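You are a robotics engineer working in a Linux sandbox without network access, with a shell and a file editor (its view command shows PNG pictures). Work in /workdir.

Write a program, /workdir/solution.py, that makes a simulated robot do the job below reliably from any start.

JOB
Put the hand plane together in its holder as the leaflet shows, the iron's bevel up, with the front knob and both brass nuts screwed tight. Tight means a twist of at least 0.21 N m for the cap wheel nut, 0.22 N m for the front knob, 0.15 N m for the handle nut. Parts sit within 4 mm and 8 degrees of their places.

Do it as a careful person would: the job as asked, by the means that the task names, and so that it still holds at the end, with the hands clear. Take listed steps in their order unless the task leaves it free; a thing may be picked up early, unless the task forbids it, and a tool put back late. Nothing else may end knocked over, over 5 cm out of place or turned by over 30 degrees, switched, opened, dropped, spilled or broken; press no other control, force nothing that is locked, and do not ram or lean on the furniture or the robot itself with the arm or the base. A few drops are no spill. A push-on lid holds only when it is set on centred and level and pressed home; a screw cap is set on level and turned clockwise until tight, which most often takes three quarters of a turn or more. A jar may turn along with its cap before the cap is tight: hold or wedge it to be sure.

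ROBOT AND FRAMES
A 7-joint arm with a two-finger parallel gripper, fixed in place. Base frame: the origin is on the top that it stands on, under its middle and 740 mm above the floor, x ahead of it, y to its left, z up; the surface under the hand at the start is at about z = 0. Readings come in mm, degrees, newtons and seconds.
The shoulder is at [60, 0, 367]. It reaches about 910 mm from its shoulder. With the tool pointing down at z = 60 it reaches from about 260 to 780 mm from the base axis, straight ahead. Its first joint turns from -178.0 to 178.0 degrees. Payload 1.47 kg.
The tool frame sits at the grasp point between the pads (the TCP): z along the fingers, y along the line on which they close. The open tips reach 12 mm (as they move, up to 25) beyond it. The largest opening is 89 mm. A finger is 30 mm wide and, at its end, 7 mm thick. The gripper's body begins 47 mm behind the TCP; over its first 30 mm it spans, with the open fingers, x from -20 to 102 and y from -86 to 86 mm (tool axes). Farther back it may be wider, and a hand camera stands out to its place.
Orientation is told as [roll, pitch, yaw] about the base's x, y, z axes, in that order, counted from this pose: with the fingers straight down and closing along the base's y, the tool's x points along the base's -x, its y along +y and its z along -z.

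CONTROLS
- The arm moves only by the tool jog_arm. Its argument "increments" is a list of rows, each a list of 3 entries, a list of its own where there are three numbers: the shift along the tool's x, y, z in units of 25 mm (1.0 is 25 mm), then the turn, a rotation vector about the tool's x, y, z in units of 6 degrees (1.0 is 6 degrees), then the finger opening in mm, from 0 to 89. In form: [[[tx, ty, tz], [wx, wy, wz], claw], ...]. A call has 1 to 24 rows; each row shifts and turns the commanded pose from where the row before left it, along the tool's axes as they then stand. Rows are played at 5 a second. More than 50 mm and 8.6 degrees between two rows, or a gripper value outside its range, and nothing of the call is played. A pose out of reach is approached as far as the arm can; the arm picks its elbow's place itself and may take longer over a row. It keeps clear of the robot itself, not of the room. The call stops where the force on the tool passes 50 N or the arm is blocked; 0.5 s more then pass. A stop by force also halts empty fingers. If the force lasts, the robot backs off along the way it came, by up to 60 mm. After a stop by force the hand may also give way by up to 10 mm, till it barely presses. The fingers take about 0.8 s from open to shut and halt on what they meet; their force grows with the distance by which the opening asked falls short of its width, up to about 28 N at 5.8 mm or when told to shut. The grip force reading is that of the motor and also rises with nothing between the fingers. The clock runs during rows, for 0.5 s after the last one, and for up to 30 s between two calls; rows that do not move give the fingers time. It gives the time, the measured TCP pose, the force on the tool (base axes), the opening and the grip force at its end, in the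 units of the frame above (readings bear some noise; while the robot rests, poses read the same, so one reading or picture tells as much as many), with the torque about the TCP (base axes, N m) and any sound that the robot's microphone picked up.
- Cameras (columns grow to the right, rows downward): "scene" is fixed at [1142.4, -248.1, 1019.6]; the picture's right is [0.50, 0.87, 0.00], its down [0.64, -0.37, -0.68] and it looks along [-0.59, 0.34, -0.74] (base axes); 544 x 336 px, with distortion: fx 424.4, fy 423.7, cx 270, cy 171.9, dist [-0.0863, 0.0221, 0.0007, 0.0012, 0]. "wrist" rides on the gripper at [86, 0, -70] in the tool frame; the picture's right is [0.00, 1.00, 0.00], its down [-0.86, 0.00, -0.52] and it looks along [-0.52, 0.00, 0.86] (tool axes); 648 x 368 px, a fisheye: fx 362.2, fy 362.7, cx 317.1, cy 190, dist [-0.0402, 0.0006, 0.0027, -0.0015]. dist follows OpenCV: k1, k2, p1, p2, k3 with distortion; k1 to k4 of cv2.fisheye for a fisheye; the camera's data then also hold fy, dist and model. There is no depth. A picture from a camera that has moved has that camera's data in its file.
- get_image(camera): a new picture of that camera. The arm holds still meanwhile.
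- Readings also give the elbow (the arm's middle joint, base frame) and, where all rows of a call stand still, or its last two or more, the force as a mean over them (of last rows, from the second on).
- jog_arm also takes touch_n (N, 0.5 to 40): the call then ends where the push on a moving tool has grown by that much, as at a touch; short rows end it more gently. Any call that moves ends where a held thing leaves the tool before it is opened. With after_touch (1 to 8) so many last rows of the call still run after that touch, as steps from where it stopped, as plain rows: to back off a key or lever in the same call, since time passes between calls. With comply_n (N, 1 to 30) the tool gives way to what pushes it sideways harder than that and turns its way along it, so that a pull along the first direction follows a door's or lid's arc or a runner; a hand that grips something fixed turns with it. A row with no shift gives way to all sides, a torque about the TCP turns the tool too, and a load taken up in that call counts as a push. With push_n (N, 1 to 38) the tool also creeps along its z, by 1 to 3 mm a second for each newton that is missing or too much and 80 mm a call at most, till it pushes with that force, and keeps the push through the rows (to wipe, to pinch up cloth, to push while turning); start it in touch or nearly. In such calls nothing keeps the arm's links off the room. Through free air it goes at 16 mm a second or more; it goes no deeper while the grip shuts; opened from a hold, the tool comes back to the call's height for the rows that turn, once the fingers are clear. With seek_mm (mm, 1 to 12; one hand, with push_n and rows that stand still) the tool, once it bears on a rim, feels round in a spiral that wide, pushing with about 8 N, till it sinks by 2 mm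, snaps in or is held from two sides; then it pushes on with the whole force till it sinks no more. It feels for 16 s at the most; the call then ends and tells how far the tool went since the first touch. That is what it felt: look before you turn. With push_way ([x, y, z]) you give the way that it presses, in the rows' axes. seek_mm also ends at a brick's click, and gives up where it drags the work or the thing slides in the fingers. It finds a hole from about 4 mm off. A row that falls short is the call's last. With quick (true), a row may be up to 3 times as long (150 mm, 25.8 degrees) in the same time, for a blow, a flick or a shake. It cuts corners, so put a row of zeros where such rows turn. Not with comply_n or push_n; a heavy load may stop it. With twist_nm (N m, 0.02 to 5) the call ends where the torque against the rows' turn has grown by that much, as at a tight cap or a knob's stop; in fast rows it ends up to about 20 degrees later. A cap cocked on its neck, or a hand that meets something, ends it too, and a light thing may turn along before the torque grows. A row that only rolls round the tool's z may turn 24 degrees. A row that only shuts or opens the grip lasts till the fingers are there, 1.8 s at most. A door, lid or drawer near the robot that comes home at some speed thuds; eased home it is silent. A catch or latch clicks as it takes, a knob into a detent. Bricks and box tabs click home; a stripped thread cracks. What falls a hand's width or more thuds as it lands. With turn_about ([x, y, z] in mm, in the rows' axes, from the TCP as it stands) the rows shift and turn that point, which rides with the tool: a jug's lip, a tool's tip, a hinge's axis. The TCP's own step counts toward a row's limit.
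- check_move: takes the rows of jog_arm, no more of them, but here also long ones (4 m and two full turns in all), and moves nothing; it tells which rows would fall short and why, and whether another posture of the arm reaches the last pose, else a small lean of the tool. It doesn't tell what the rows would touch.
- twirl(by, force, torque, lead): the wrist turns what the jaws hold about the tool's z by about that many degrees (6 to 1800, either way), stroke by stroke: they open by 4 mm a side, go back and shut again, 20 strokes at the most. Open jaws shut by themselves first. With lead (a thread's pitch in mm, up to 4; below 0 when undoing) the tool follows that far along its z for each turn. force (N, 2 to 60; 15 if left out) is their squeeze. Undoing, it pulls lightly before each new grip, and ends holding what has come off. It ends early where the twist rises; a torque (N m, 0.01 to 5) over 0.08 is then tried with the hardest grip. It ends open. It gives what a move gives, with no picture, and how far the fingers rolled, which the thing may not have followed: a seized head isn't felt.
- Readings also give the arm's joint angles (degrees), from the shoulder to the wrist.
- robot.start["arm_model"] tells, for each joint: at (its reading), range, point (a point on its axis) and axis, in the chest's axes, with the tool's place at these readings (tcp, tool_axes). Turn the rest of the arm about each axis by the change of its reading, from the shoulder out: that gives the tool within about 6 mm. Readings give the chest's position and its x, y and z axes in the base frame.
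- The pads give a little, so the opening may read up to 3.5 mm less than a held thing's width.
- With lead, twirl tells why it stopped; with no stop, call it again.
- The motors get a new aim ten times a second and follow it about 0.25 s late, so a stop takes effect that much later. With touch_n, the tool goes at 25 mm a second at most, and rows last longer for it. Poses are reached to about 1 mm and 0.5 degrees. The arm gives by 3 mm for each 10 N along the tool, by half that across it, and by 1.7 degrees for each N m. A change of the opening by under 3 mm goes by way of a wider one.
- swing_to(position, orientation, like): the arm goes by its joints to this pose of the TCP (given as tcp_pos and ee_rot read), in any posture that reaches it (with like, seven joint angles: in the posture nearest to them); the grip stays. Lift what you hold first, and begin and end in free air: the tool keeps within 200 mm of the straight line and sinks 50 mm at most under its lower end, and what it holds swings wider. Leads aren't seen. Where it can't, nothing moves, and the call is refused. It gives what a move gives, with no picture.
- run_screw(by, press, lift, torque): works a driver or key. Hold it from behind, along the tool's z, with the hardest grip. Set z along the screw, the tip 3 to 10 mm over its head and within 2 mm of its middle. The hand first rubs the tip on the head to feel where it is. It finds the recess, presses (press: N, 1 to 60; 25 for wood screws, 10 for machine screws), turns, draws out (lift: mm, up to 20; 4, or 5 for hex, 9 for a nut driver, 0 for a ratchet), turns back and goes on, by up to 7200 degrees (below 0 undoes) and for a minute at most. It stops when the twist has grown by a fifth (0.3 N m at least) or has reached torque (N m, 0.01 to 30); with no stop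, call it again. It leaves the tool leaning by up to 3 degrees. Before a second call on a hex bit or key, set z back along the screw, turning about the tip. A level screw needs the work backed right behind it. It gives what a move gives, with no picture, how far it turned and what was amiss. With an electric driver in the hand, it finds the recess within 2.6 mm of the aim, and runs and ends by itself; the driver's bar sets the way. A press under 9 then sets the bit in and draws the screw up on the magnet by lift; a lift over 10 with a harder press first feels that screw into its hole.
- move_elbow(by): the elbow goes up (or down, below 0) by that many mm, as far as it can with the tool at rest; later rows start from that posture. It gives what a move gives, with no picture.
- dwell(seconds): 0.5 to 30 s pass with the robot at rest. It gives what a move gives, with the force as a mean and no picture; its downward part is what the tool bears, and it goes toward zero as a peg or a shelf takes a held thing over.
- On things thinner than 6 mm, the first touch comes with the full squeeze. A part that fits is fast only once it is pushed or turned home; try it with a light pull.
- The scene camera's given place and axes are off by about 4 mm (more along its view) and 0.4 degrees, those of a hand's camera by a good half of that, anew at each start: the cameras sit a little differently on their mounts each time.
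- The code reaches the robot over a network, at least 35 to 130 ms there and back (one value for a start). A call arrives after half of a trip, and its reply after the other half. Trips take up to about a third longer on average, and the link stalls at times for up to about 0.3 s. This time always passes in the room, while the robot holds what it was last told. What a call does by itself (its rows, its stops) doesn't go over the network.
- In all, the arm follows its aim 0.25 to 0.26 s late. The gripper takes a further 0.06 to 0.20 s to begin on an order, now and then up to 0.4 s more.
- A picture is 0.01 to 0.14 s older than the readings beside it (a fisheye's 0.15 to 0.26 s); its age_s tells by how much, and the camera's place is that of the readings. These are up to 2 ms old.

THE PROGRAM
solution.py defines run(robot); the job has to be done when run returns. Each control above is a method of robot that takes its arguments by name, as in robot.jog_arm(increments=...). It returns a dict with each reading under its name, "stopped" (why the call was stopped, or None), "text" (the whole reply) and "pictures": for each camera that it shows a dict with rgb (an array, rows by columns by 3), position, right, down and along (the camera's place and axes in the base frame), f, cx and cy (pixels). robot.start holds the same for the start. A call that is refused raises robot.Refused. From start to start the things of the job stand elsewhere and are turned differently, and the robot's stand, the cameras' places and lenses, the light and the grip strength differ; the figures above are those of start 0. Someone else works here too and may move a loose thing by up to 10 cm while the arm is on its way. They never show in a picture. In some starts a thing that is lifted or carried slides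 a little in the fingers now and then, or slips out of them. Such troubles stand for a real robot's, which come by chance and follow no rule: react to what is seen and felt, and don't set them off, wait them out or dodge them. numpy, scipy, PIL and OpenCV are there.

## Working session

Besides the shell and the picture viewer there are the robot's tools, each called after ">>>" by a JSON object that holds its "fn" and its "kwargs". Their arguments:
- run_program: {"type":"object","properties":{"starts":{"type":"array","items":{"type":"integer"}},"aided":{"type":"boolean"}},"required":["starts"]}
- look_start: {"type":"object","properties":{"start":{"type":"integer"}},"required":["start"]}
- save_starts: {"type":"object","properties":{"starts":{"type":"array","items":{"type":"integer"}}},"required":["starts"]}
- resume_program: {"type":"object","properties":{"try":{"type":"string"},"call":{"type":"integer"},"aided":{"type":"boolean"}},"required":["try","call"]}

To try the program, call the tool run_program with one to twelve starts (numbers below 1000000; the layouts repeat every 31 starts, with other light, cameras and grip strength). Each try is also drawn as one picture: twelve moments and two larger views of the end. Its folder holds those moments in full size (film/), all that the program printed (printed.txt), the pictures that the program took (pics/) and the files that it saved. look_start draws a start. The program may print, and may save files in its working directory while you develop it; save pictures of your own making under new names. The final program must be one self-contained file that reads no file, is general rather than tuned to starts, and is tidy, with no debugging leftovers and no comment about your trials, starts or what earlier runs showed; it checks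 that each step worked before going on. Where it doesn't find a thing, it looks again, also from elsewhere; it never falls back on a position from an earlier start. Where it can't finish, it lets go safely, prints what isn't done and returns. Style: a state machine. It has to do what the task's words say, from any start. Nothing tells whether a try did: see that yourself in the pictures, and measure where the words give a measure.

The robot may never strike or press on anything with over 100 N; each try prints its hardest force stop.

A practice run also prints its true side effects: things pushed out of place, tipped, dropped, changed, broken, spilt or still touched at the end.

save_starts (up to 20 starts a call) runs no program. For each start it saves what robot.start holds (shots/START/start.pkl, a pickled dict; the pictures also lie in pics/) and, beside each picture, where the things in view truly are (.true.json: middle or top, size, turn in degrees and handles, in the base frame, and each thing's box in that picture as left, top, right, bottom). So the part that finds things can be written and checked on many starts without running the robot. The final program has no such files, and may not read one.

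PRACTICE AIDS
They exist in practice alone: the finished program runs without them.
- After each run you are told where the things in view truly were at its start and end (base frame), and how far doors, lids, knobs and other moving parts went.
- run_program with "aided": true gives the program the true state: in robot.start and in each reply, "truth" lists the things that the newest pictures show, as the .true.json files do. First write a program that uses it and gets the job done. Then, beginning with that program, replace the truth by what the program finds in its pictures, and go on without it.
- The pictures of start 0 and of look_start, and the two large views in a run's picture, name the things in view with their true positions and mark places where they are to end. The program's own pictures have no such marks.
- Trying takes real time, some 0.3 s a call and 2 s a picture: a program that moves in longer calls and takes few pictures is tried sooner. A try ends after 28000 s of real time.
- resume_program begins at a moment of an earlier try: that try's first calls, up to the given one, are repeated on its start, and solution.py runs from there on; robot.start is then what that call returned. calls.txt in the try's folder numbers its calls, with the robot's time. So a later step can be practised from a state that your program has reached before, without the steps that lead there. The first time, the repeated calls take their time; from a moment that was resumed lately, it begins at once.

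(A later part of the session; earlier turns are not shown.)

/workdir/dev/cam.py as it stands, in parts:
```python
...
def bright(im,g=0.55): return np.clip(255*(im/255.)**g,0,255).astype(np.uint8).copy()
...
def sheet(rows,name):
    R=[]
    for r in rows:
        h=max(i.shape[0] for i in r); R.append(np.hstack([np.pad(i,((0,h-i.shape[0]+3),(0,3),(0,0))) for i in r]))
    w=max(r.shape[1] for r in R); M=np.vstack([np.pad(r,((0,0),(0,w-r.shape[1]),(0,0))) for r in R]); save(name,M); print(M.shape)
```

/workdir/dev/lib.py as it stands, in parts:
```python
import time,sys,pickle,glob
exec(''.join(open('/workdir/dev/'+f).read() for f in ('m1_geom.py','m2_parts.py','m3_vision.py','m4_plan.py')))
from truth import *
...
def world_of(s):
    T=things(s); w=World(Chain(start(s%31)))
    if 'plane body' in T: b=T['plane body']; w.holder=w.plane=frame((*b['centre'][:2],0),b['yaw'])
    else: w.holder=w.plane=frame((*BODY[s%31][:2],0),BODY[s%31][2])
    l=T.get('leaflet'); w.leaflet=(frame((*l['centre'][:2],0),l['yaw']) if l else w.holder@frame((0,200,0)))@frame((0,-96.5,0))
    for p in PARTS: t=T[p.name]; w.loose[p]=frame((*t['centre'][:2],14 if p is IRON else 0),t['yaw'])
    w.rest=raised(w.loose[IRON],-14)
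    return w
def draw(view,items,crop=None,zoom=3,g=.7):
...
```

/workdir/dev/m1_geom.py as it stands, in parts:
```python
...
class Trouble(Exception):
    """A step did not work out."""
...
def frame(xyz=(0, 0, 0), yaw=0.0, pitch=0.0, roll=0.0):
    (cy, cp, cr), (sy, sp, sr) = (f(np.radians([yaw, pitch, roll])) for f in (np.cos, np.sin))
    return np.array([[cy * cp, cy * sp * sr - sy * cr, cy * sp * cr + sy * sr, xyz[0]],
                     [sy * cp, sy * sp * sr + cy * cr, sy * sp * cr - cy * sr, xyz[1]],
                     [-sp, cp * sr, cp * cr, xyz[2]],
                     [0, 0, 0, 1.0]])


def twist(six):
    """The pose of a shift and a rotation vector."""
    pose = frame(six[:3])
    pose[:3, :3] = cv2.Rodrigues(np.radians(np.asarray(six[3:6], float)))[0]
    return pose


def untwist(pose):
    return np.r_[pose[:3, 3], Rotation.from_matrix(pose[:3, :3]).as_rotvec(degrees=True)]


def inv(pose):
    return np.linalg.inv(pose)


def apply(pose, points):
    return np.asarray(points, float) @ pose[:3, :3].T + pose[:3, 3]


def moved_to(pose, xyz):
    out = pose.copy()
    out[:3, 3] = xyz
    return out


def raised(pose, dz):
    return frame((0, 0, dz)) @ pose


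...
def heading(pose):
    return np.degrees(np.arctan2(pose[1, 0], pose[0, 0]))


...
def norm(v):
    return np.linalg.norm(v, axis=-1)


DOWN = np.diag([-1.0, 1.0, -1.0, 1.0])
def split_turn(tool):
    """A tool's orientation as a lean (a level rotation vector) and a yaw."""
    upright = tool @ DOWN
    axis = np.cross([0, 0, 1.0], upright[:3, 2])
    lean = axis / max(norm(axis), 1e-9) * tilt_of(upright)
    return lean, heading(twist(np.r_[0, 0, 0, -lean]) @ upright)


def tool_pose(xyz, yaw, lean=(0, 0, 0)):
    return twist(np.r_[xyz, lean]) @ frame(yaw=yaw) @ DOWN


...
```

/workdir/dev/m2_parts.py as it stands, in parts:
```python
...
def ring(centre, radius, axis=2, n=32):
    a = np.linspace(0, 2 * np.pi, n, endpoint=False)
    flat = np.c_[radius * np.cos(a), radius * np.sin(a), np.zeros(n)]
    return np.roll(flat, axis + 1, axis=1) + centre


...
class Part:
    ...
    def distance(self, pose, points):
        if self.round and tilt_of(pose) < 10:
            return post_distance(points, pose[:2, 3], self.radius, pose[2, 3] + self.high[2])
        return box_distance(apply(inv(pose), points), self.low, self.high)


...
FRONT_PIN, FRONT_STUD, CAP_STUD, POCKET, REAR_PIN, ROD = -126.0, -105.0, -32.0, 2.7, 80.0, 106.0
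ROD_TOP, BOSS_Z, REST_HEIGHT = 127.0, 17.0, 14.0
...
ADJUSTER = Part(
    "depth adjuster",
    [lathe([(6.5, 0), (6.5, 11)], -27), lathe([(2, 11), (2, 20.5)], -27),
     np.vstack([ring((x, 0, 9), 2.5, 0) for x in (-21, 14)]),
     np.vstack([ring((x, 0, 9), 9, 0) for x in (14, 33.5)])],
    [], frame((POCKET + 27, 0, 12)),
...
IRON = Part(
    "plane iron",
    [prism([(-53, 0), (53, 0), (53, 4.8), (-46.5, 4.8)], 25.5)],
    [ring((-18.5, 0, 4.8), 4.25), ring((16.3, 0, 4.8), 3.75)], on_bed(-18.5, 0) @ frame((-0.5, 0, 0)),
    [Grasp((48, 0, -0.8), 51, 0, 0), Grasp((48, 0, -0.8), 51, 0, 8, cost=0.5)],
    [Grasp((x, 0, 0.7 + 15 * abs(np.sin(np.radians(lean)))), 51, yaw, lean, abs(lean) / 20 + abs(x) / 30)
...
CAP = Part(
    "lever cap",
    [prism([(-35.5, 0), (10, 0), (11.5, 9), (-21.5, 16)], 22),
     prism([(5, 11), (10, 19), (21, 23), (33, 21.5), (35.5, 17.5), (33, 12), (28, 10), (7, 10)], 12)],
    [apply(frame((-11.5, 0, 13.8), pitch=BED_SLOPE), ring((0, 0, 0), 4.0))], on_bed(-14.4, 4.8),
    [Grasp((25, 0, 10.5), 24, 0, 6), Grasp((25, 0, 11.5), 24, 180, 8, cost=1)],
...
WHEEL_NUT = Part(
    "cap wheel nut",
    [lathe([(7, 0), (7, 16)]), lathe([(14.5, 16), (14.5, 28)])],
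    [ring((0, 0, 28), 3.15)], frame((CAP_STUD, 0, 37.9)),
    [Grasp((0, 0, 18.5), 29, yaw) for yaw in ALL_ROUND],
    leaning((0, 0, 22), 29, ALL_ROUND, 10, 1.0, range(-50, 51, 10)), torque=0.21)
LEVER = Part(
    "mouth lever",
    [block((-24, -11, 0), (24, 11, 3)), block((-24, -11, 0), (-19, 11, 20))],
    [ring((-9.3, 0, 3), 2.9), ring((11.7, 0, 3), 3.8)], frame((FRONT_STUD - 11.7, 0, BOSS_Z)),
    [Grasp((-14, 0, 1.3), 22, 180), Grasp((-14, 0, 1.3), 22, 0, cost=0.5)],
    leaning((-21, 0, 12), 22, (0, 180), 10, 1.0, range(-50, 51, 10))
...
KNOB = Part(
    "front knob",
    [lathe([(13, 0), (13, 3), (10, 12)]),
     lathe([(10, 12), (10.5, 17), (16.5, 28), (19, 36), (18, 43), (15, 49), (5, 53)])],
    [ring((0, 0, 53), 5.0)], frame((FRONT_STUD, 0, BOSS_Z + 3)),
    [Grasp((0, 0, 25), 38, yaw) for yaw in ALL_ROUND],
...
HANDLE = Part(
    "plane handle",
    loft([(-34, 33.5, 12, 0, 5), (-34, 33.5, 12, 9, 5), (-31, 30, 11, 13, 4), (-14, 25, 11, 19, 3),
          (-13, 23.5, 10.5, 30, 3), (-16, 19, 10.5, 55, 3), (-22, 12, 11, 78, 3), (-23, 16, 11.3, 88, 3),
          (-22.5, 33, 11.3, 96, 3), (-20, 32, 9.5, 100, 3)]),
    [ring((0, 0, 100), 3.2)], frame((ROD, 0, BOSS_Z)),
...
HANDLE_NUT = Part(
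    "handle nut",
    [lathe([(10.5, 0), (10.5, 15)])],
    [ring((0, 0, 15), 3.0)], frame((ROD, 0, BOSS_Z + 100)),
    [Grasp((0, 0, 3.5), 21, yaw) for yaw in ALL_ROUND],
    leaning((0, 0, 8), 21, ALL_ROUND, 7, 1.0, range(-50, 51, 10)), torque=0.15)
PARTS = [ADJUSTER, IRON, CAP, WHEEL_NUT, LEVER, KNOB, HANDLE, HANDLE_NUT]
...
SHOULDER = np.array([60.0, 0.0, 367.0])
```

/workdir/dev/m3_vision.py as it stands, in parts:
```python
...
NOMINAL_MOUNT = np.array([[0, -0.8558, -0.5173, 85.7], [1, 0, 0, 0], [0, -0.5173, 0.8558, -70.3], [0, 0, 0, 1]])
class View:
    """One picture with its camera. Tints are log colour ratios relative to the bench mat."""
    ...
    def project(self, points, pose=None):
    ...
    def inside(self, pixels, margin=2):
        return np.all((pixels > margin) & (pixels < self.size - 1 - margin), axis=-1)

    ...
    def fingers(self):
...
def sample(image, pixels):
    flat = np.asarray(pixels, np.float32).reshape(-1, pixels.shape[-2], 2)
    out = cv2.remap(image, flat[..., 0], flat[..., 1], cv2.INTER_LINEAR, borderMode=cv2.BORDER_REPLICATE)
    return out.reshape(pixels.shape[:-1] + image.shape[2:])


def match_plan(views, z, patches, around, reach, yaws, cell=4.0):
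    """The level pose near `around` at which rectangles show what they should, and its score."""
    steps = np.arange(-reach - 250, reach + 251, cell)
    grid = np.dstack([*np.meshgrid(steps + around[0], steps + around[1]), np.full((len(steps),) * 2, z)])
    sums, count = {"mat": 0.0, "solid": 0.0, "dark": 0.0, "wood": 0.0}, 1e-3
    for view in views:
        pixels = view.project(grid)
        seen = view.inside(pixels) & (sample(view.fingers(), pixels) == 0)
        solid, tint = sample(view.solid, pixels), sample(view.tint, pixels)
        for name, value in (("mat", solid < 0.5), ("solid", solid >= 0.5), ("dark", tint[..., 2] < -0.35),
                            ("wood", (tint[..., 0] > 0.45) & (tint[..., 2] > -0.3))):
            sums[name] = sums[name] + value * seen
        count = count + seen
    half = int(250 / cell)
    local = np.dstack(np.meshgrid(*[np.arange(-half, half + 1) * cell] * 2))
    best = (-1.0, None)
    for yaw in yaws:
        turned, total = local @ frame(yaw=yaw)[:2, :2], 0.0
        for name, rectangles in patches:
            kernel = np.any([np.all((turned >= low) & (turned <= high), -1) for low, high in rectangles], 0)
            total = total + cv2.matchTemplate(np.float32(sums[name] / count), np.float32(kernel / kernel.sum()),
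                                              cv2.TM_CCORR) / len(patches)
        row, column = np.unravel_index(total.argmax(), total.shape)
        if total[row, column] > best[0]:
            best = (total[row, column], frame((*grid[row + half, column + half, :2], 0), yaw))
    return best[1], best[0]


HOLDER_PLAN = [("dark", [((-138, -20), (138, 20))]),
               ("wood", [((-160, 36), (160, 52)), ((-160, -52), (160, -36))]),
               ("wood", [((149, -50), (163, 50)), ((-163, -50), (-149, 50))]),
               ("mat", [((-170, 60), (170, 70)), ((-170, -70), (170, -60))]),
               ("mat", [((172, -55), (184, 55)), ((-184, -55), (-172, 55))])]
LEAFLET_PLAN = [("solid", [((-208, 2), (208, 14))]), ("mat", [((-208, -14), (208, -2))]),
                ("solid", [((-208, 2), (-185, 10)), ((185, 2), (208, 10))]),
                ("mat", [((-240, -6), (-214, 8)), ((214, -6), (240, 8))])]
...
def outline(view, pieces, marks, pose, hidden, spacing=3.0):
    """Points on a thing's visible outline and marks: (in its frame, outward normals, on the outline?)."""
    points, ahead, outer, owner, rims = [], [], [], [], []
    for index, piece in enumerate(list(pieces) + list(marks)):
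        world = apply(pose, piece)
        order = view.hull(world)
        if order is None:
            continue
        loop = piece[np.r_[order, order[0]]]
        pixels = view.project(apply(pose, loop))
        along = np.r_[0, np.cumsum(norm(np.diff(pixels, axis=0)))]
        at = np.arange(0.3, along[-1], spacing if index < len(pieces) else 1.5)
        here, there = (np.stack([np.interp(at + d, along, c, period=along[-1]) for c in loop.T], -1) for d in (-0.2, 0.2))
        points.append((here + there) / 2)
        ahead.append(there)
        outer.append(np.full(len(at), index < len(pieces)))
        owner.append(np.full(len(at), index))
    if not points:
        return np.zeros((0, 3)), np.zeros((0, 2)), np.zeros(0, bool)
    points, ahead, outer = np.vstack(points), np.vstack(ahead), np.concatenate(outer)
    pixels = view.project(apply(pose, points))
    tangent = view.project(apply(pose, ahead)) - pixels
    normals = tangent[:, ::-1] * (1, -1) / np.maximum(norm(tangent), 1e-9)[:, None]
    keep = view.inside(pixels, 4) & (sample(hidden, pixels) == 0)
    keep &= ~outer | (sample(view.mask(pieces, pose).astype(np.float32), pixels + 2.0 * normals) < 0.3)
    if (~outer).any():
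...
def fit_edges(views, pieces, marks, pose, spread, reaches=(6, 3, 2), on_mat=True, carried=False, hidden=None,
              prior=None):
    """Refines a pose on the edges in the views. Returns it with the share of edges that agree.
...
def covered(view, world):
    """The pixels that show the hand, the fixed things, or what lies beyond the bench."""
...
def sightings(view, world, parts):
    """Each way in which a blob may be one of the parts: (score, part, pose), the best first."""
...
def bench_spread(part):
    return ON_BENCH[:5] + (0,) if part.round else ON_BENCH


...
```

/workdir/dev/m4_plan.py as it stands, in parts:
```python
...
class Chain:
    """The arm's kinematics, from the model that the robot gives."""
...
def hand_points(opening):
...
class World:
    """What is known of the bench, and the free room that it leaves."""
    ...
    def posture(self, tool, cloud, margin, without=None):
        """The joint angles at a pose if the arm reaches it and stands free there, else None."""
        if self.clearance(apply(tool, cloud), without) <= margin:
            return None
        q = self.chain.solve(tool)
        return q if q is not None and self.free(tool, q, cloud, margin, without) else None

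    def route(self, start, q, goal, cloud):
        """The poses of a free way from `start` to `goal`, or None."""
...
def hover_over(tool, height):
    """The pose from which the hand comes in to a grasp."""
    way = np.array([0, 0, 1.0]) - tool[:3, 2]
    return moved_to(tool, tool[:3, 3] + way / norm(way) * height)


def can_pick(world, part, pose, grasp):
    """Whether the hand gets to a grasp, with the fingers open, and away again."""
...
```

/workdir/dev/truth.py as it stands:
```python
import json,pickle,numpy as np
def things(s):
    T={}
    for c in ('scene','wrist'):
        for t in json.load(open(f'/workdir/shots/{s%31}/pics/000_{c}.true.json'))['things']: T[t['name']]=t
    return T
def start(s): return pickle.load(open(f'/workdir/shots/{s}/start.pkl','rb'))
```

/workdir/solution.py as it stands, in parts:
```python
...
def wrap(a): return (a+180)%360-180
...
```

```bash
cd /workdir/dev; cat > m5_arm.py <<'EOF'
# ---------------------------------------------------------------- moving

class Arm:
    """The arm and its hand; `aim` is the pose that it was last told to take."""

    def __init__(self, robot):
        self.robot, self.now, self.mount = robot, robot.start, NOMINAL_MOUNT
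        self.aim, self.claw = self.tool, 89.0

    @property
    def tool(self):
        return frame(self.now["tcp_pos"], *self.now["ee_rot"][::-1]) @ DOWN

    @property
    def joints(self):
        return np.array(self.now["joint angles"], float)

    @property
    def width(self):
        return self.now["gripper_width"]

    def call(self, control, **arguments):
        """Runs a control after which the arm holds the pose that it has reached."""
        self.now = getattr(self.robot, control)(**arguments)
        self.aim = self.tool
        return self.now["stopped"]

    def play(self, poses, still=0, **options):
        """Goes through the poses, with a pause at each sharp corner. Returns why it stopped, or None."""
        steps, last, before = [], self.aim, np.zeros(3)
        for pose in poses:
            shift = pose[:3, 3] - last[:3, 3]
            if min(norm(shift), norm(before)) > 12 and shift @ before < 0.7 * norm(shift) * norm(before):
                steps.append(np.zeros(6))
            steps.append(untwist(inv(last) @ pose))
            last, before = pose, shift
        rows = [[(s[:3] / 25).tolist(), (s[3:] / 6).tolist(), float(self.claw)] for s in steps + [np.zeros(6)] * still]
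        for first in range(0, len(rows), 24):
            if self.call("jog_arm", increments=rows[first:first + 24], **options):
                return self.now["stopped"]
        self.aim = last
        return None

    def line(self, goal, step=25.0, still=0, **options):
        """Goes straight to a pose in rows no longer than `step`."""
        shift, turn = goal[:3, 3] - self.aim[:3, 3], untwist(inv(self.aim) @ goal)[3:]
        n = int(max(1, np.ceil(norm(shift) / step), np.ceil(norm(turn) / 6)))
        poses = [moved_to(self.aim @ twist(np.r_[0, 0, 0, turn * u]), self.aim[:3, 3] + shift * u)
                 for u in np.arange(1, n + 1) / n]
        return self.play(poses, still, **options)

    def settle(self, goal, within=(0.4, 0.4, 0.8), tries=6):
        """Corrects the aim by the readings until the tool is that near to a pose."""
        for _ in range(tries):
            error = untwist(inv(self.tool) @ goal)
            if np.all(np.abs(error[:3]) <= within) and norm(error[3:]) < 0.3:
                break
            self.aim = moved_to(self.tool, self.tool[:3, 3] + 0.2 * (goal[:3, 3] - self.tool[:3, 3]))
            self.line(goal, still=1)
        self.aim = goal

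    def grip(self, opening, still=1):
        self.claw = opening
        self.play([], still)

    def weigh(self):
        """The mean force on the tool at rest."""
        self.play([], 3)
        return np.array(self.now["mean force"], float)

    def look(self):
        picture = self.robot.get_image(camera="wrist")["pictures"]["wrist"]
        return View(picture, self.tool, self.mount, self.width)


def camera_pose(target, yaw, elevation, distance):
    """The tool's pose at which the wrist camera looks down at a point from that angle and distance."""
    tool = frame(yaw=yaw, pitch=elevation - 58.85) @ DOWN
    camera = tool @ NOMINAL_MOUNT
    return moved_to(tool, np.asarray(target) - camera[:3, 2] * distance - camera[:3, 3])


EOF
cat > t4.py <<'EOF'
from lib import *
import m_dbg
EOF
python3 - <<'EOF'
import sys; sys.path.insert(0,'/workdir/dev')
from lib import *
for s in (0,1,2,12,27,28,5,9):
    d=start(s); w=world_of(s)
    for v in (View(d['pictures']['scene']),View(d['pictures']['wrist'],frame(d['tcp_pos'],*d['ee_rot'][::-1])@DOWN,NOMINAL_MOUNT,89)):
        o=[]
        for name,rects in HOLDER_PLAN:
            P=np.vstack([np.c_[np.random.uniform(lo,hi,(200,2)),np.full(200,12)] for lo,hi in rects])
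            px=v.project(apply(w.holder,P)); ok=v.inside(px)
            if ok.sum()<20: o.append(name+' -'); continue
            t=sample(v.tint,px)[ok]
            o.append('%s %s %s'%(name,np.percentile(t[:,0],[20,50,80]).round(2),np.percentile(t[:,2],[20,50,80]).round(2)))
        print(s,' | '.join(o[:4]))
EOF
```

```text
0 dark [0.35 0.37 0.38] [-1.51 -1.35 -1.05] | wood [0.12 0.39 0.47] [-0.43 -0.31 -0.17] | wood [0.41 0.53 0.61] [-0.42 -0.24 -0.02] | mat [0.01 0.2  0.4 ] [-0.33 -0.23  0.02]
0 dark [0.3  0.32 0.33] [-1.15 -0.96 -0.8 ] | wood [0.39 0.42 0.58] [-0.38 -0.13  0.14] | wood [0.41 0.54 0.63] [-0.25 -0.16  0.22] | mat [-0.01  0.01  0.03] [-0.38 -0.26 -0.18]
1 dark [0.34 0.36 0.37] [-1.47 -1.24 -0.83] | wood [0.32 0.4  0.56] [-0.27 -0.1   0.13] | wood [0.39 0.58 0.62] [-0.32 -0.14  0.1 ] | mat [0.01 0.07 0.27] [-0.18 -0.15 -0.07]
1 dark [0.3  0.33 0.35] [-1.04 -0.9  -0.68] | wood [0.28 0.36 0.56] [0.01 0.23 0.34] | wood [0.28 0.54 0.6 ] [-0.17 -0.04  0.33] | mat [-0.03 -0.01  0.01] [-0.02  0.03  0.07]
2 dark [0.34 0.36 0.38] [-1.47 -1.3  -1.09] | wood [0.28 0.4  0.5 ] [-0.31 -0.12  0.1 ] | wood [0.4  0.57 0.61] [-0.44 -0.2   0.06] | mat [0.06 0.2  0.29] [-0.26 -0.13  0.04]
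2 dark [0.3  0.32 0.34] [-1.16 -1.05 -0.9 ] | wood [0.39 0.4  0.58] [-0.15  0.03  0.21] | wood [0.39 0.52 0.62] [-0.36 -0.1   0.12] | mat [-0.04 -0.01  0.01] [-0.27 -0.17 -0.05]
12 dark [0.35 0.36 0.38] [-1.46 -1.26 -0.93] | wood [0.37 0.4  0.51] [-0.39 -0.1   0.2 ] | wood [0.41 0.53 0.61] [-0.44 -0.2   0.26] | mat [0.01 0.04 0.09] [-0.23 -0.14 -0.09]
12 dark [0.27 0.3  0.32] [-0.93 -0.75 -0.25] | wood [0.22 0.31 0.44] [-0.09  0.15  0.27] | wood [0.22 0.46 0.5 ] [-0.1   0.01  0.27] | mat [-0.03 -0.02  0.  ] [-0.07  0.09  0.14]
27 dark [0.34 0.35 0.36] [-1.49 -1.29 -1.13] | wood [0.2  0.39 0.47] [-0.38 -0.2   0.01] | wood [0.4  0.57 0.62] [-0.44 -0.21  0.03] | mat [0.02 0.23 0.37] [-0.32 -0.13  0.08]
27 dark [0.29 0.3  0.32] [-1.12 -0.93 -0.67] | wood [0.37 0.4  0.57] [-0.2   0.05  0.19] | wood [0.35 0.45 0.6 ] [-0.39 -0.12  0.17] | mat [-0.03 -0.01  0.01] [-0.29 -0.11 -0.03]
28 dark [0.35 0.36 0.38] [-1.38 -1.16 -0.31] | wood [0.36 0.4  0.49] [-0.51 -0.1   0.19] | wood [0.39 0.55 0.63] [-0.31 -0.17  0.15] | mat [0.   0.03 0.14] [-0.22 -0.17 -0.1 ]
28 dark [0.31 0.33 0.36] [-1.17 -1.01 -0.75] | wood [0.39 0.4  0.59] [-0.08  0.12  0.27] | wood [0.38 0.52 0.63] [-0.22 -0.1   0.22] | mat [-0.03 -0.01  0.01] [-0.13 -0.08 -0.01]
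5 dark [0.33 0.35 0.37] [-1.38 -1.18 -0.92] | wood [0.26 0.39 0.52] [-0.22 -0.11  0.12] | wood [0.39 0.49 0.59] [-0.51 -0.17  0.09] | mat [-0.    0.15  0.32] [-0.17 -0.12  0.06]
5 dark [0.28 0.3  0.31] [-0.82 -0.66 -0.29] | wood [0.31 0.4  0.55] [-0.12  0.19  0.41] | wood [0.3  0.51 0.57] [0.06 0.13 0.43] | mat [-0.02  0.    0.31] [-0.78 -0.01  0.2 ]
9 dark [0.34 0.36 0.37] [-1.4  -1.16 -0.82] | wood [0.34 0.4  0.55] [-0.27  0.01  0.21] | wood [0.4  0.46 0.59] [-0.51 -0.14  0.23] | mat [0.01 0.05 0.15] [-0.23 -0.14 -0.09]
9 dark [0.29 0.33 0.35] [-1.3  -1.16 -1.06] | wood [0.29 0.39 0.43] [-0.29 -0.04  0.2 ] | wood [0.25 0.43 0.62] [-1.12 -0.18  0.11] | mat [-0.03  0.    0.09] [-0.27 -0.15 -0.08]
```

```bash
cd /workdir/dev; rm t4.py
python3 - <<'EOF'
import re
s=open('m3_vision.py').read()
s=s.replace('''("dark", tint[..., 2] < -0.35),
                            ("wood", (tint[..., 0] > 0.45) & (tint[..., 2] > -0.3))):''','''("dark", tint[..., 2] < -0.55),
                            ("wood", (tint[..., 0] > 0.27) & (tint[..., 2] > -0.55))):''')
s=s.replace("points, ahead, outer, owner, rims = [], [], [], [], []","points, ahead, outer = [], [], []").replace("        owner.append(np.full(len(at), index))\n","")
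s+='''def stud_contrast(views, plane):
    """How much brighter the tops of the studs are than the body beside them."""
    found = []
    for view, (x, z) in itertools.product(views, [(FRONT_PIN, 25), (CAP_STUD, 49.5), (REAR_PIN, 28)]):
        top, beside = (view.project(apply(plane, ring((x, 0, z - 1), r, n=12))) for r in (1.2, 9))
        if view.inside(beside).all() and not sample(view.fingers(), beside).any():
            found.append(np.median(sample(view.tint, top)[:, 2]) - np.median(sample(view.tint, beside)[:, 2]))
    return np.mean(found) if found else 0.0


'''
open('m3_vision.py','w').write(s)
EOF
cat > m6_job.py <<'EOF'
# ---------------------------------------------------------------- the job

class Job:
    """The state machine. Each state is a method that returns the next state."""

    def __init__(self, robot):
        self.arm, self.world = Arm(robot), World(Chain(robot.start))
        self.robot, self.views = robot, []
        self.grasp = self.held = None

    @property
    def part(self):
        return PARTS[len(self.world.fitted)]

    def run(self, state):
        while state:
            state = state()

    # -- ways and views

    def cloud(self, opening=None):
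        """Points on the hand and what it holds, in the tool's frame."""
        points = hand_points(self.arm.width if opening is None else opening)
        return points if self.held is None else np.vstack([points, apply(self.held, self.part.cloud)])

    def travel(self, goal, opening=None):
        """Goes to a pose by a free way. Returns False if there is none."""
        arm = self.arm
        if abs(arm.joints[2]) > 20:
            arm.call("move_elbow", by=200)
        cloud = self.cloud() if opening is None else np.vstack([self.cloud(), hand_points(opening)])
        way = self.world.route(arm.tool, arm.joints, goal, cloud)
        if way is None:
            return False
        arm.aim, arm.claw = arm.tool, arm.claw if opening is None else opening
        stopped = arm.play(way[1::2] or way, still=2)
        if stopped:
            raise Trouble(f"the arm was stopped on its way: {stopped}")
        return True

    def look_at(self, target, yaws, elevations, distances):
        """A picture of a point from the first of these places that the arm gets to, or None."""
        for distance, elevation, yaw in itertools.product(distances, elevations, yaws):
            pose = camera_pose(target, yaw, elevation, distance)
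            if self.world.posture(pose, hand_points(89), 20) is not None and self.travel(pose, 89):
                return self.arm.look()
        return None

    # -- states

    def find_holder(self):
        arm, world = self.arm, self.world
        here = arm.tool[:3, 3]
        way = np.degrees(np.arctan2(here[1], here[0] - SHOULDER[0]))
        arm.line(moved_to(arm.tool, (*here[:2], max(here[2], 350))), 45)
        views = [View(self.robot.start["pictures"]["scene"])]
        for turn in (np.clip(way, -15, 30), -35, 50):
            self.travel(tool_pose(apply(frame((SHOULDER[0], 0, 0), turn), (330, 0, 380)), turn))
            views.append(arm.look())
            holder, score = match_plan(views, 12, HOLDER_PLAN, (450, 50), 420, range(0, 180, 3))
            note("holder", score)
            if score > 0.7:
                break
        else:
            raise Trouble("the holder is not to be seen")
        holder = match_plan(views[1:], 12, HOLDER_PLAN, holder[:2, 3], 24, heading(holder) + np.arange(-4, 4.1, 1), 2.0)[0]
        if apply(inv(holder), (0, 0, 0))[1] > 0:
            holder = holder @ frame(yaw=180)
        world.holder = world.plane = holder
        world.leaflet, score = match_plan(views, 0, LEAFLET_PLAN, apply(holder, (-30, 110, 0)), 160,
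                                          heading(holder) + np.arange(-14, 15, 2))
        note("leaflet", score)
        self.views = views[1:]
        return self.survey

    def survey(self):
        world = self.world
        for x in sorted((-270, 0, 270), key=lambda x: norm(apply(world.holder, (x, -100, 0)) - self.arm.tool[:3, 3])):
            target = apply(world.holder, (x, -90, 0))
            way = np.degrees(np.arctan2(target[1], target[0] - SHOULDER[0]))
            view = self.look_at(target, way + np.array([0, 40, -40, 90, -90]), (75, 60, 90, 50), (400, 450))
            self.views += [view] if view else []
        self.take_stock(self.views)
        return self.calibrate

    def take_stock(self, views):
        world, found = self.world, {}
        wanted = [part for part in PARTS if part not in world.fitted]
        seen = sorted((s for view in views for s in sightings(view, world, wanted)), key=lambda s: -s[0])
        for score, part, pose in seen:
            if part not in found and score > 0.55 and all(norm((pose - other)[:2, 3]) > 25 for other in found.values()):
                found[part] = pose
                note("stock", part.name, score)
        world.loose.update(found)
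        if IRON in found and world.rest is None:
            world.rest = raised(found[IRON], -REST_HEIGHT)

    def calibrate(self):
        arm, world, views = self.arm, self.world, []
        yaw = heading(world.holder)
        for x, turns, elevations, distances in ((0, (90, 60, 120), (75, 65), (310,)),
                                                (-125, (90, 60, 120), (60, 70), (190, 230)),
                                                (-125, (0, 20, -20), (65, 75), (190, 230)),
                                                (125, (0, 20, -20), (75, 65), (260, 290)),
                                                (125, (90, 60, 120), (60, 70), (260, 290)),
                                                (125, (180, 160, 200), (65, 75), (260, 290)),
                                                (-125, (180, 160, 200), (75, 65), (190, 230))):
            view = self.look_at(apply(world.holder, (x, 0, 14)), yaw + np.array(turns), elevations, distances)
            views += [view] if view else []
        for reach in (9, 3, 2):
            world.holder, arm.mount, count = calibrate(views, world.holder, arm.mount, reach)
        note("calibrated", len(views), count, untwist(inv(NOMINAL_MOUNT) @ arm.mount), world.holder[:2, 3], heading(world.holder))
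        if count < 10:
            raise Trouble("the holder's screws are not to be seen")
        ways = [world.holder, world.holder @ frame(yaw=180)]
        note("studs", [stud_contrast(views, plane) for plane in ways])
        world.plane = max(ways, key=lambda plane: stud_contrast(views, plane))
        return self.approach

    def approach(self):
        """Goes over the next part and sees how it lies."""
        arm, world, part = self.arm, self.world, self.part
        pose = world.loose[part]
        self.grasp = next((g for g in self.ranked(part.grasps, pose) if can_pick(world, part, pose, g)), None)
        if self.grasp is None:
            raise Trouble("no grasp")
        for height in (100, 45):
            if not self.travel(hover_over(pose @ self.grasp.tool, height), self.grasp.opening):
                raise Trouble("no way")
            seen = relocate(arm.look(), world, part)
            if seen is None:
                raise Trouble("not seen")
            error = inv(pose) @ seen
            world.loose[part] = pose = seen
            if norm(error[:2, 3]) > 15 or abs(heading(error)) > 15:
                return self.approach
        return self.pick

    def ranked(self, grasps, pose):
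        yaw = split_turn(self.arm.tool)[1]
        return sorted(grasps, key=lambda g: g.cost + abs(wrap(heading(pose) + g.yaw - yaw)) / 400)

    def pick(self):
        arm, world, part, grasp = self.arm, self.world, self.part, self.grasp
        pose = world.loose[part]
        tool = pose @ grasp.tool
        arm.line(hover_over(tool, 30))
        if arm.line(hover_over(tool, 3), 8, touch_n=5):
            raise Trouble("the fingers met something")
        arm.line(tool, still=1)
        arm.settle(tool, (0.5, 1.0, 0.5))
        before = arm.weigh()
        arm.grip(0, 2)
        note("gripped", arm.width, arm.now["grip_force"], before, arm.now["contact_force"], untwist(inv(tool) @ arm.tool))
        self.held = centred(inv(arm.tool) @ pose, grasp, part)
        del world.loose[part]
        arm.line(hover_over(tool, 70), 12, still=2)
        note("lifted", arm.width, arm.now["mean force"], arm.now["moment"])
        self.check_hold()
        return self.carry

    def check_hold(self):
        part, view = self.part, self.arm.look()
        pose, share = fit_edges([view], part.pieces, part.marks, self.held, (1, 0.5, 1, 0.5, 2, 0.5), carried=True, on_mat=False)
        note("in hand", untwist(inv(self.held) @ pose), share)
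        show(view, part, view.tool @ self.held)

    def seat_tool(self):
        """The tool's pose with the held part in its seat."""
        part, world = self.part, self.world
        if not part.round:
            return world.plane @ part.seat @ inv(self.held)
        yaw = split_turn(self.arm.tool)[1] - heading(self.arm.tool @ self.held)
        return world.plane @ part.seat @ frame(yaw=90 - yaw) @ inv(self.held)

    def carry(self):
        self.goal = self.seat_tool()
        if not self.travel(raised(self.goal, ENTRY[self.part] + 15)):
            raise Trouble("no way")
        self.check_hold()
        return self.insert

    def insert(self):
        arm, part, goal = self.arm, self.part, self.goal
        start = raised(goal, ENTRY[part] + 2.5)
        arm.line(start, 8, still=1)
        arm.settle(start)
        note("settled", apply(inv(self.world.plane), (arm.tool @ self.held)[:3, 3]) - part.seat[:3, 3], arm.weigh())
        stopped = arm.line(raised(goal, -5), 2, touch_n=5)
        note("down", stopped, apply(inv(self.world.plane), (arm.tool @ self.held)[:3, 3]) - part.seat[:3, 3], arm.weigh())
        self.check_hold()
        return self.release

    def release(self):
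        arm, part = self.arm, self.part
        arm.grip(self.grasp.width + 10, 2)
        self.held = None
        self.world.fitted.append(part)
        arm.line(raised(arm.tool, 60), 12, still=2)
        show(arm.look(), part, self.world.plane @ part.seat)
        return self.approach if len(self.world.fitted) < len(PARTS) else None


ENTRY = {ADJUSTER: 15, IRON: 32, CAP: 27, WHEEL_NUT: 12, LEVER: 18, KNOB: 15, HANDLE: 110, HANDLE_NUT: 10}


def centred(held, grasp, part):
    """A part's pose in the hand once the fingers have centred and squared it."""
    ideal = inv(grasp.tool)
    error = untwist(held @ grasp.tool)
    return twist(error * (1, 0, 1, 0, 1, 0)) @ ideal


def relocate(view, world, part):
    hidden = covered(view, world)
    found = [s for s in sightings(view, world, [p for p in PARTS if p not in world.fitted]) if s[1] is part]
    note("sightings", [(round(s[0], 2), s[2][:2, 3], round(heading(s[2]))) for s in found[:3]])
    if not found or found[0][0] < 0.6:
        return None
    pose, share = fit_edges([view], part.pieces, part.marks, found[0][2], bench_spread(part), (3, 2), hidden=[hidden])
    note("relocated", part.name, pose[:2, 3], heading(pose), share)
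    show(view, part, pose)
    return moved_to(world.loose[part], pose[:3, 3]) if part.round else pose


def run(robot):
    job = Job(robot)
    job.run(job.find_holder)
EOF
cat > m9_debug.py <<'EOF'


# ================================================================ DEV ONLY
import pickle, io, base64, traceback, time, zlib
np.set_printoptions(suppress=True, precision=2, linewidth=200)
DBG = dict(calls=0, t=0, views=[], shows=[], truth={}, snaps={}, state='')
def note(*a):
    print('  ', *[('%.2f' % x if isinstance(x, (float, np.floating)) else x) for x in a])
def show(view, part, pose):
    DBG['shows'].append((getattr(view, 'index', -1), part.name, pose, DBG['state']))
class Spy:
    def __init__(s, r): s.r = r; s.start = r.start; s.Refused = r.Refused
    def __getattr__(s, n):
        def f(**k):
            DBG['calls'] += 1
            o = getattr(s.r, n)(**k)
            DBG['t'] = o.get('t', DBG['t'])
            for t in o.get('truth') or []: DBG['truth'][t['name']] = t
            if n in ('twirl',) or 'push_n' in k or 'twist_nm' in k or 'sound' in o['text'] or 'hear' in o['text']: print('    #%d %s %s' % (DBG['calls'], n, {a: b for a, b in k.items() if a != 'increments'}), o['text'].replace('\n', ' | ')[:700])
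            elif o.get('stopped'): print('    #%d stopped' % DBG['calls'], o['stopped'][:90])
            if o.get('pictures') and n != 'get_image' and 0: print('pictures with', n)
            return o
        return f
_look = Arm.look
def look(self):
    v = _look(self); v.index = len(DBG['views'])
    DBG['views'].append(dict(picture=v.lens, tool=v.tool, opening=v.opening, state=DBG['state'], call=DBG['calls'], truth=dict(DBG['truth'])))
    if VERBOSE and DBG['truth'] and DBG.get('part'):
        t = DBG['truth'].get(DBG['part'])
        if t: print('      truth', t['name'], t['centre'], t['yaw'], t['tilt'], t['foot_top_z'])
    return v
Arm.look = look
_OBJ = {p.name: p for p in PARTS}
for p in PARTS:
    for i, g in enumerate(p.grasps + p.fetches): _OBJ['%s/%d' % (p.name, i)] = g
_IDS = {id(o): k for k, o in _OBJ.items()}
class Pk(pickle.Pickler):
    def persistent_id(s, o): return _IDS.get(id(o))
class Un(pickle.Unpickler):
    def persistent_load(s, k): return _OBJ[k]
def snapshot(job, state):
    b = io.BytesIO()
    j = {k: v for k, v in vars(job).items() if k not in ('arm', 'world', 'robot', 'views') and not isinstance(v, View) and not callable(v)}
    Pk(b).dump(dict(state=state.__name__, job=j, world={k: v for k, v in vars(job.world).items() if k != 'chain'}, chain=vars(job.world.chain),
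                    arm=dict(aim=job.arm.aim, claw=job.arm.claw, mount=job.arm.mount, now={k: v for k, v in job.arm.now.items() if k not in ('pictures', 'truth')})))
    DBG['snaps'][DBG['calls']] = b.getvalue()
class Halt(BaseException): pass
def watch(job):
    def wrapped(name):
        f = getattr(Job, name)
        def g(self):
            part = self.part.name if len(self.world.fitted) < 8 else '-'
            DBG['state'] = name + ' ' + part; DBG['part'] = part
            snapshot(self, g)
            print('[%d t=%.0f v%d] %s' % (DBG['calls'], DBG['t'], len(DBG['views']), DBG['state']))
            if STOP and DBG['state'].startswith(STOP) and DBG['calls'] != DBG.get('first'): raise Halt()
            try: return f(self)
            except Trouble as e:
                print('   TROUBLE', e); raise
        g.__name__ = name
        setattr(Job, name, g)
    for n in STATES:
        if hasattr(Job, n): wrapped(n)
STATES = 'find_holder survey calibrate search approach pick carry insert tighten release relay put_down verify recover finish inspect'.split()
def run(robot):
    spy = Spy(robot)
    for t in robot.start.get('truth') or []: DBG['truth'][t['name']] = t
    try:
        if RESUME:
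            d = Un(io.BytesIO(zlib.decompress(base64.b64decode(RESUME[1])))).load(); DBG['calls'] = DBG['first'] = RESUME[0]
            spy.start = d['arm']['now']
            Chain.__init__ = lambda s, start: vars(s).update(d['chain'])
            job = Job(spy); vars(job).update(d['job']); vars(job.world).update(d['world']); vars(job.arm).update(d['arm'])
            first = d['state']
        else:
            job = Job(spy); first = 'find_holder'
        watch(job)
        DBG['job'] = job
        if EXPERIMENT: EXPERIMENT(job)
        else: job.run(getattr(job, first))
    except Halt:
        pass
    except Exception:
        print(traceback.format_exc()[-1500:])
    print('END calls', DBG['calls'], 't', DBG['t'], 'pictures', len(DBG['views']), 'cpu %.0f' % time.process_time())
    j = DBG.get('job')
    for v in DBG['views']:
        v['picture'] = dict(v['picture'], rgb=cv2.imencode('.png', v['picture']['rgb'])[1])
    pickle.dump(dict(views=DBG['views'], shows=DBG['shows'], snaps=DBG['snaps'], mount=j.arm.mount, plane=j.world.plane, holder=j.world.holder, leaflet=j.world.leaflet), open('dbg.pkl', 'wb'))
EXPERIMENT = None
EOF
cat > build.py <<'EOF'
#!/usr/bin/env python3
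"""build.py [stop=STATE] [resume=RUN:CALL] [exp=file] | final"""
import sys,glob,pickle,base64,zlib,re
A=dict(a.split('=',1) if '=' in a else (a,1) for a in sys.argv[1:])
src=''.join(open(f).read() for f in sorted(glob.glob('/workdir/dev/m[1-8]_*.py')))
if 'final' in A:
    src=re.sub(r'(?m)^ *(note|show)\(.*\n','',src)
else:
    src+=open('/workdir/dev/m9_debug.py').read()
    src+='STOP=%r\nVERBOSE=%r\n'%(A.get('stop'),'quiet' not in A)
    if 'resume' in A:
        r,c=A['resume'].split(':'); d=pickle.load(open(glob.glob('/workdir/runs/%03d_*/dbg.pkl'%int(r))[0],'rb'))
        src+='RESUME=(%d,%r)\n'%(int(c),base64.b64encode(zlib.compress(d['snaps'][int(c)])).decode())
    else: src+='RESUME=None\n'
    if 'exp' in A: src+=open('/workdir/dev/'+A['exp']).read()
compile(src,'solution.py','exec')
open('/workdir/solution.py','w').write(src); print('built',len(src.splitlines()),'lines')
EOF
chmod +x build.py; ./build.py stop='approach plane iron'
cat >> lib.py <<'EOF'
NAMED={p.name:p for p in PARTS}
class Run:
    def __init__(s,n):
        s.dir=glob.glob('/workdir/runs/%03d_*'%n)[0]; s.d=pickle.load(open(s.dir+'/dbg.pkl','rb')); s.start=int(re.search(r'start(\d+)',s.dir).group(1))
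        s.mount,s.plane,s.shows=s.d['mount'],s.d['plane'],s.d['shows']
    def view(s,i,mount=None):
        v=s.d['views'][i]; return View(dict(v['picture'],rgb=cv2.imdecode(v['picture']['rgb'],1)),v['tool'],s.mount if mount is None else mount,v['opening'])
    def __len__(s): return len(s.d['views'])
import re
def label(im,t): cv2.putText(im,t,(4,16),0,.5,(255,255,0),1); return im
def grid(ims,name,n=4): sheet([ims[i:i+n] for i in range(0,len(ims),n)],name)
EOF
cat > sh.py <<'EOF'
"""sh.py RUN [s|v] [from to | list] : shows (model overlays) or raw views"""
from lib import *
r=Run(int(sys.argv[1])); mode=sys.argv[2]; sel=eval('np.r_[%s]'%sys.argv[3]) if len(sys.argv)>3 else None
if mode=='s':
    ims=[label(draw(r.view(i),[(NAMED[n].pieces,NAMED[n].marks,pose,(0,255,0))],crop=480,zoom=2),'%d %s'%(i,st)) for i,n,pose,st in r.shows if sel is None or i in sel]
    grid(ims,'o',4)
else:
    z=float(sys.argv[4]) if len(sys.argv)>4 else 1
    ims=[label(cv2.resize(bright(r.view(i).rgb,.7),None,fx=z,fy=z,interpolation=cv2.INTER_CUBIC),'%d %s'%(i,r.d['views'][i]['state'])) for i in (range(len(r)) if sel is None else sel)]
    grid(ims,'o',max(1,int(3/z)))
EOF
```

```text
built 1247 lines
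```

>>> {"fn": "run_program", "kwargs": {"starts": [2], "aided": true}}

```text
start 2: the program ran to its end; ended at 58 s after 30 calls; force stops 0; side effects: none; picture: runs/008_start2/film.png
truly, at the start (base frame, mm): depth adjuster middle [387.0, 263.0, 10.0], turned -154.0 degrees; plane iron middle [214.0, 189.0, 16.0], turned -19.0 degrees; lever cap middle [94.0, 346.0, 10.0], turned -14.0 degrees; mouth lever middle [446.0, 69.0, 10.0], turned -120.0 degrees; plane handle middle [644.0, 134.0, 50.0], turned -71.0 degrees; cap wheel nut middle [349.0, 176.0, 14.0], turned 85.0 degrees; front knob middle [462.0, 136.0, 27.0], turned -85.0 degrees; handle nut middle [634.0, 349.0, 8.0], turned 156.0 degrees; iron rest middle [215.0, 189.0, 7.0], turned -19.0 degrees; plane body middle [400.0, 350.0, 67.0], turned 0.0 degrees; leaflet middle [350.0, 524.0, 133.0], turned 3.0 degrees
truly, at the end (base frame, mm): depth adjuster middle [387.0, 263.0, 10.0], turned -154.0 degrees; plane iron middle [214.0, 189.0, 16.0], turned -19.0 degrees; lever cap middle [94.0, 346.0, 10.0], turned -14.0 degrees; mouth lever middle [446.0, 69.0, 10.0], turned -120.0 degrees; plane handle middle [644.0, 134.0, 50.0], turned -71.0 degrees; cap wheel nut middle [349.0, 176.0, 14.0], turned 85.0 degrees; front knob middle [462.0, 136.0, 27.0], turned -85.0 degrees; handle nut middle [634.0, 349.0, 8.0], turned 156.0 degrees; plane body middle [400.0, 350.0, 67.0], turned 0.0 degrees; iron rest middle [215.0, 189.0, 7.0], turned -19.0 degrees; leaflet middle [350.0, 524.0, 133.0], turned 3.0 degrees
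[0 t=0 v0] find_holder depth adjuster
      truth depth adjuster [387.0, 263.0, 10.0] -154.0 0 [0.0, 21.0]
   holder 0.92
   leaflet 0.96
[2 t=1 v1] survey depth adjuster
      truth depth adjuster [387.0, 263.0, 10.0] -154.0 0 [0.0, 21.0]
      truth depth adjuster [387.0, 263.0, 10.0] -154.0 0 [0.0, 21.0]
      truth depth adjuster [387.0, 263.0, 10.0] -154.0 0 [0.0, 21.0]
   stock plane iron 0.97
   stock front knob 0.90
   stock cap wheel nut 0.88
   stock plane handle 0.85
   stock lever cap 0.83
   stock depth adjuster 0.82
   stock mouth lever 0.77
   stock handle nut 0.75
[11 t=20 v4] calibrate depth adjuster
      truth depth adjuster [387.0, 263.0, 10.0] -154.0 0 [0.0, 21.0]
      truth depth adjuster [387.0, 263.0, 10.0] -154.0 0 [0.0, 21.0]
      truth depth adjuster [387.0, 263.0, 10.0] -154.0 0 [0.0, 21.0]
      truth depth adjuster [387.0, 263.0, 10.0] -154.0 0 [0.0, 21.0]
      truth depth adjuster [387.0, 263.0, 10.0] -154.0 0 [0.0, 21.0]
      truth depth adjuster [387.0, 263.0, 10.0] -154.0 0 [0.0, 21.0]
      truth depth adjuster [387.0, 263.0, 10.0] -154.0 0 [0.0, 21.0]
   calibrated 7 0 [ 0.  0.  0. -0.  0.  0.] [398. 346.] 0.00
   TROUBLE the holder's screws are not to be seen
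Traceback (most recent call last):
  File "solution.py", line 1234, in run
    else: job.run(getattr(job, first))
          ~~~~~~~^^^^^^^^^^^^^^^^^^^^^
  File "solution.py", line 943, in run
    state = state()
  File "solution.py", line 1211, in g
    try: return f(self)
                ~^^^^^^
  File "solution.py", line 1040, in calibrate
    raise Trouble("the holder's screws are not to be seen")
<run_path>.Trouble: the holder's screws are not to be seen

END calls 30 t 57.7 pictures 11 cpu 8
```

```bash
cd /workdir/dev; sed -i "s/if VERBOSE and DBG\['truth'\] and DBG.get('part'):/if VERBOSE and DBG['truth'] and DBG.get('part') and not DBG['state'].startswith(('find_h','surv','calib')):/" m9_debug.py; python3 sh.py 8 v; cat ba.py | head -30
```

```text
(1484, 1953, 3)
from cam import *
from scipy.optimize import least_squares
from scipy.spatial.transform import Rotation as Rot
import sys
ps=pickle.load(open('../runs/005_start0/mypics.pkl','rb'))
V=[p for p in ps if p['tag'][:3] in('sid','top','rea','rod','fro') and 'knob' not in p['tag']]
S0=np.array([[-103,-40,14],[-103,40,14],[103,-40,14],[103,40,14],[-153,0,14],[153,0,14]],float)+[451,350,0]
def detect(P,X):
    uv=project(P,X)
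    if not(12<uv[0]<636 and 12<uv[1]<356): return
    s=8;im,_=ortho(P,X,[1,0,0],[0,1,0],24,24,s); im=im.astype(np.float32)+4
    c=im[...,2]/im[...,0]
    yy,xx=np.mgrid[-56:57,-56:57]/s; r=np.hypot(xx,yy)
    k=(r<3.1)/np.sum(r<3.1)-((r>3.6)&(r<5.5))/np.sum((r>3.6)&(r<5.5))
    f=cv2.filter2D(c,-1,k.astype(np.float32))[48:-48,48:-48]
    j,i=np.unravel_index(f.argmax(),f.shape)
    if f[j,i]<0.15: return
    cx,cy=i+48,j+48
    g=im[...,0]
    for it in range(3):
        yy,xx=np.mgrid[:192,:192]; r=np.hypot(xx-cx,yy-cy)/s
        ring=(r>4.6)&(r<6); 
        d=im[...,0]-im[...,2]*1.1; bg=np.median(d[ring])
        w=np.clip((bg-d)/bg*1.4-0.2,0,1)*(r<5)
        cx,cy=(w*xx).sum()/w.sum(),(w*yy).sum()/w.sum()
    return project(P,X+[(cx+.5)/s-12,12-(cy+.5)/s,0]),w.sum()/s/s
obs=[]
for P in V:
    for k,X in enumerate(S0):
        o=detect(P,X)
```

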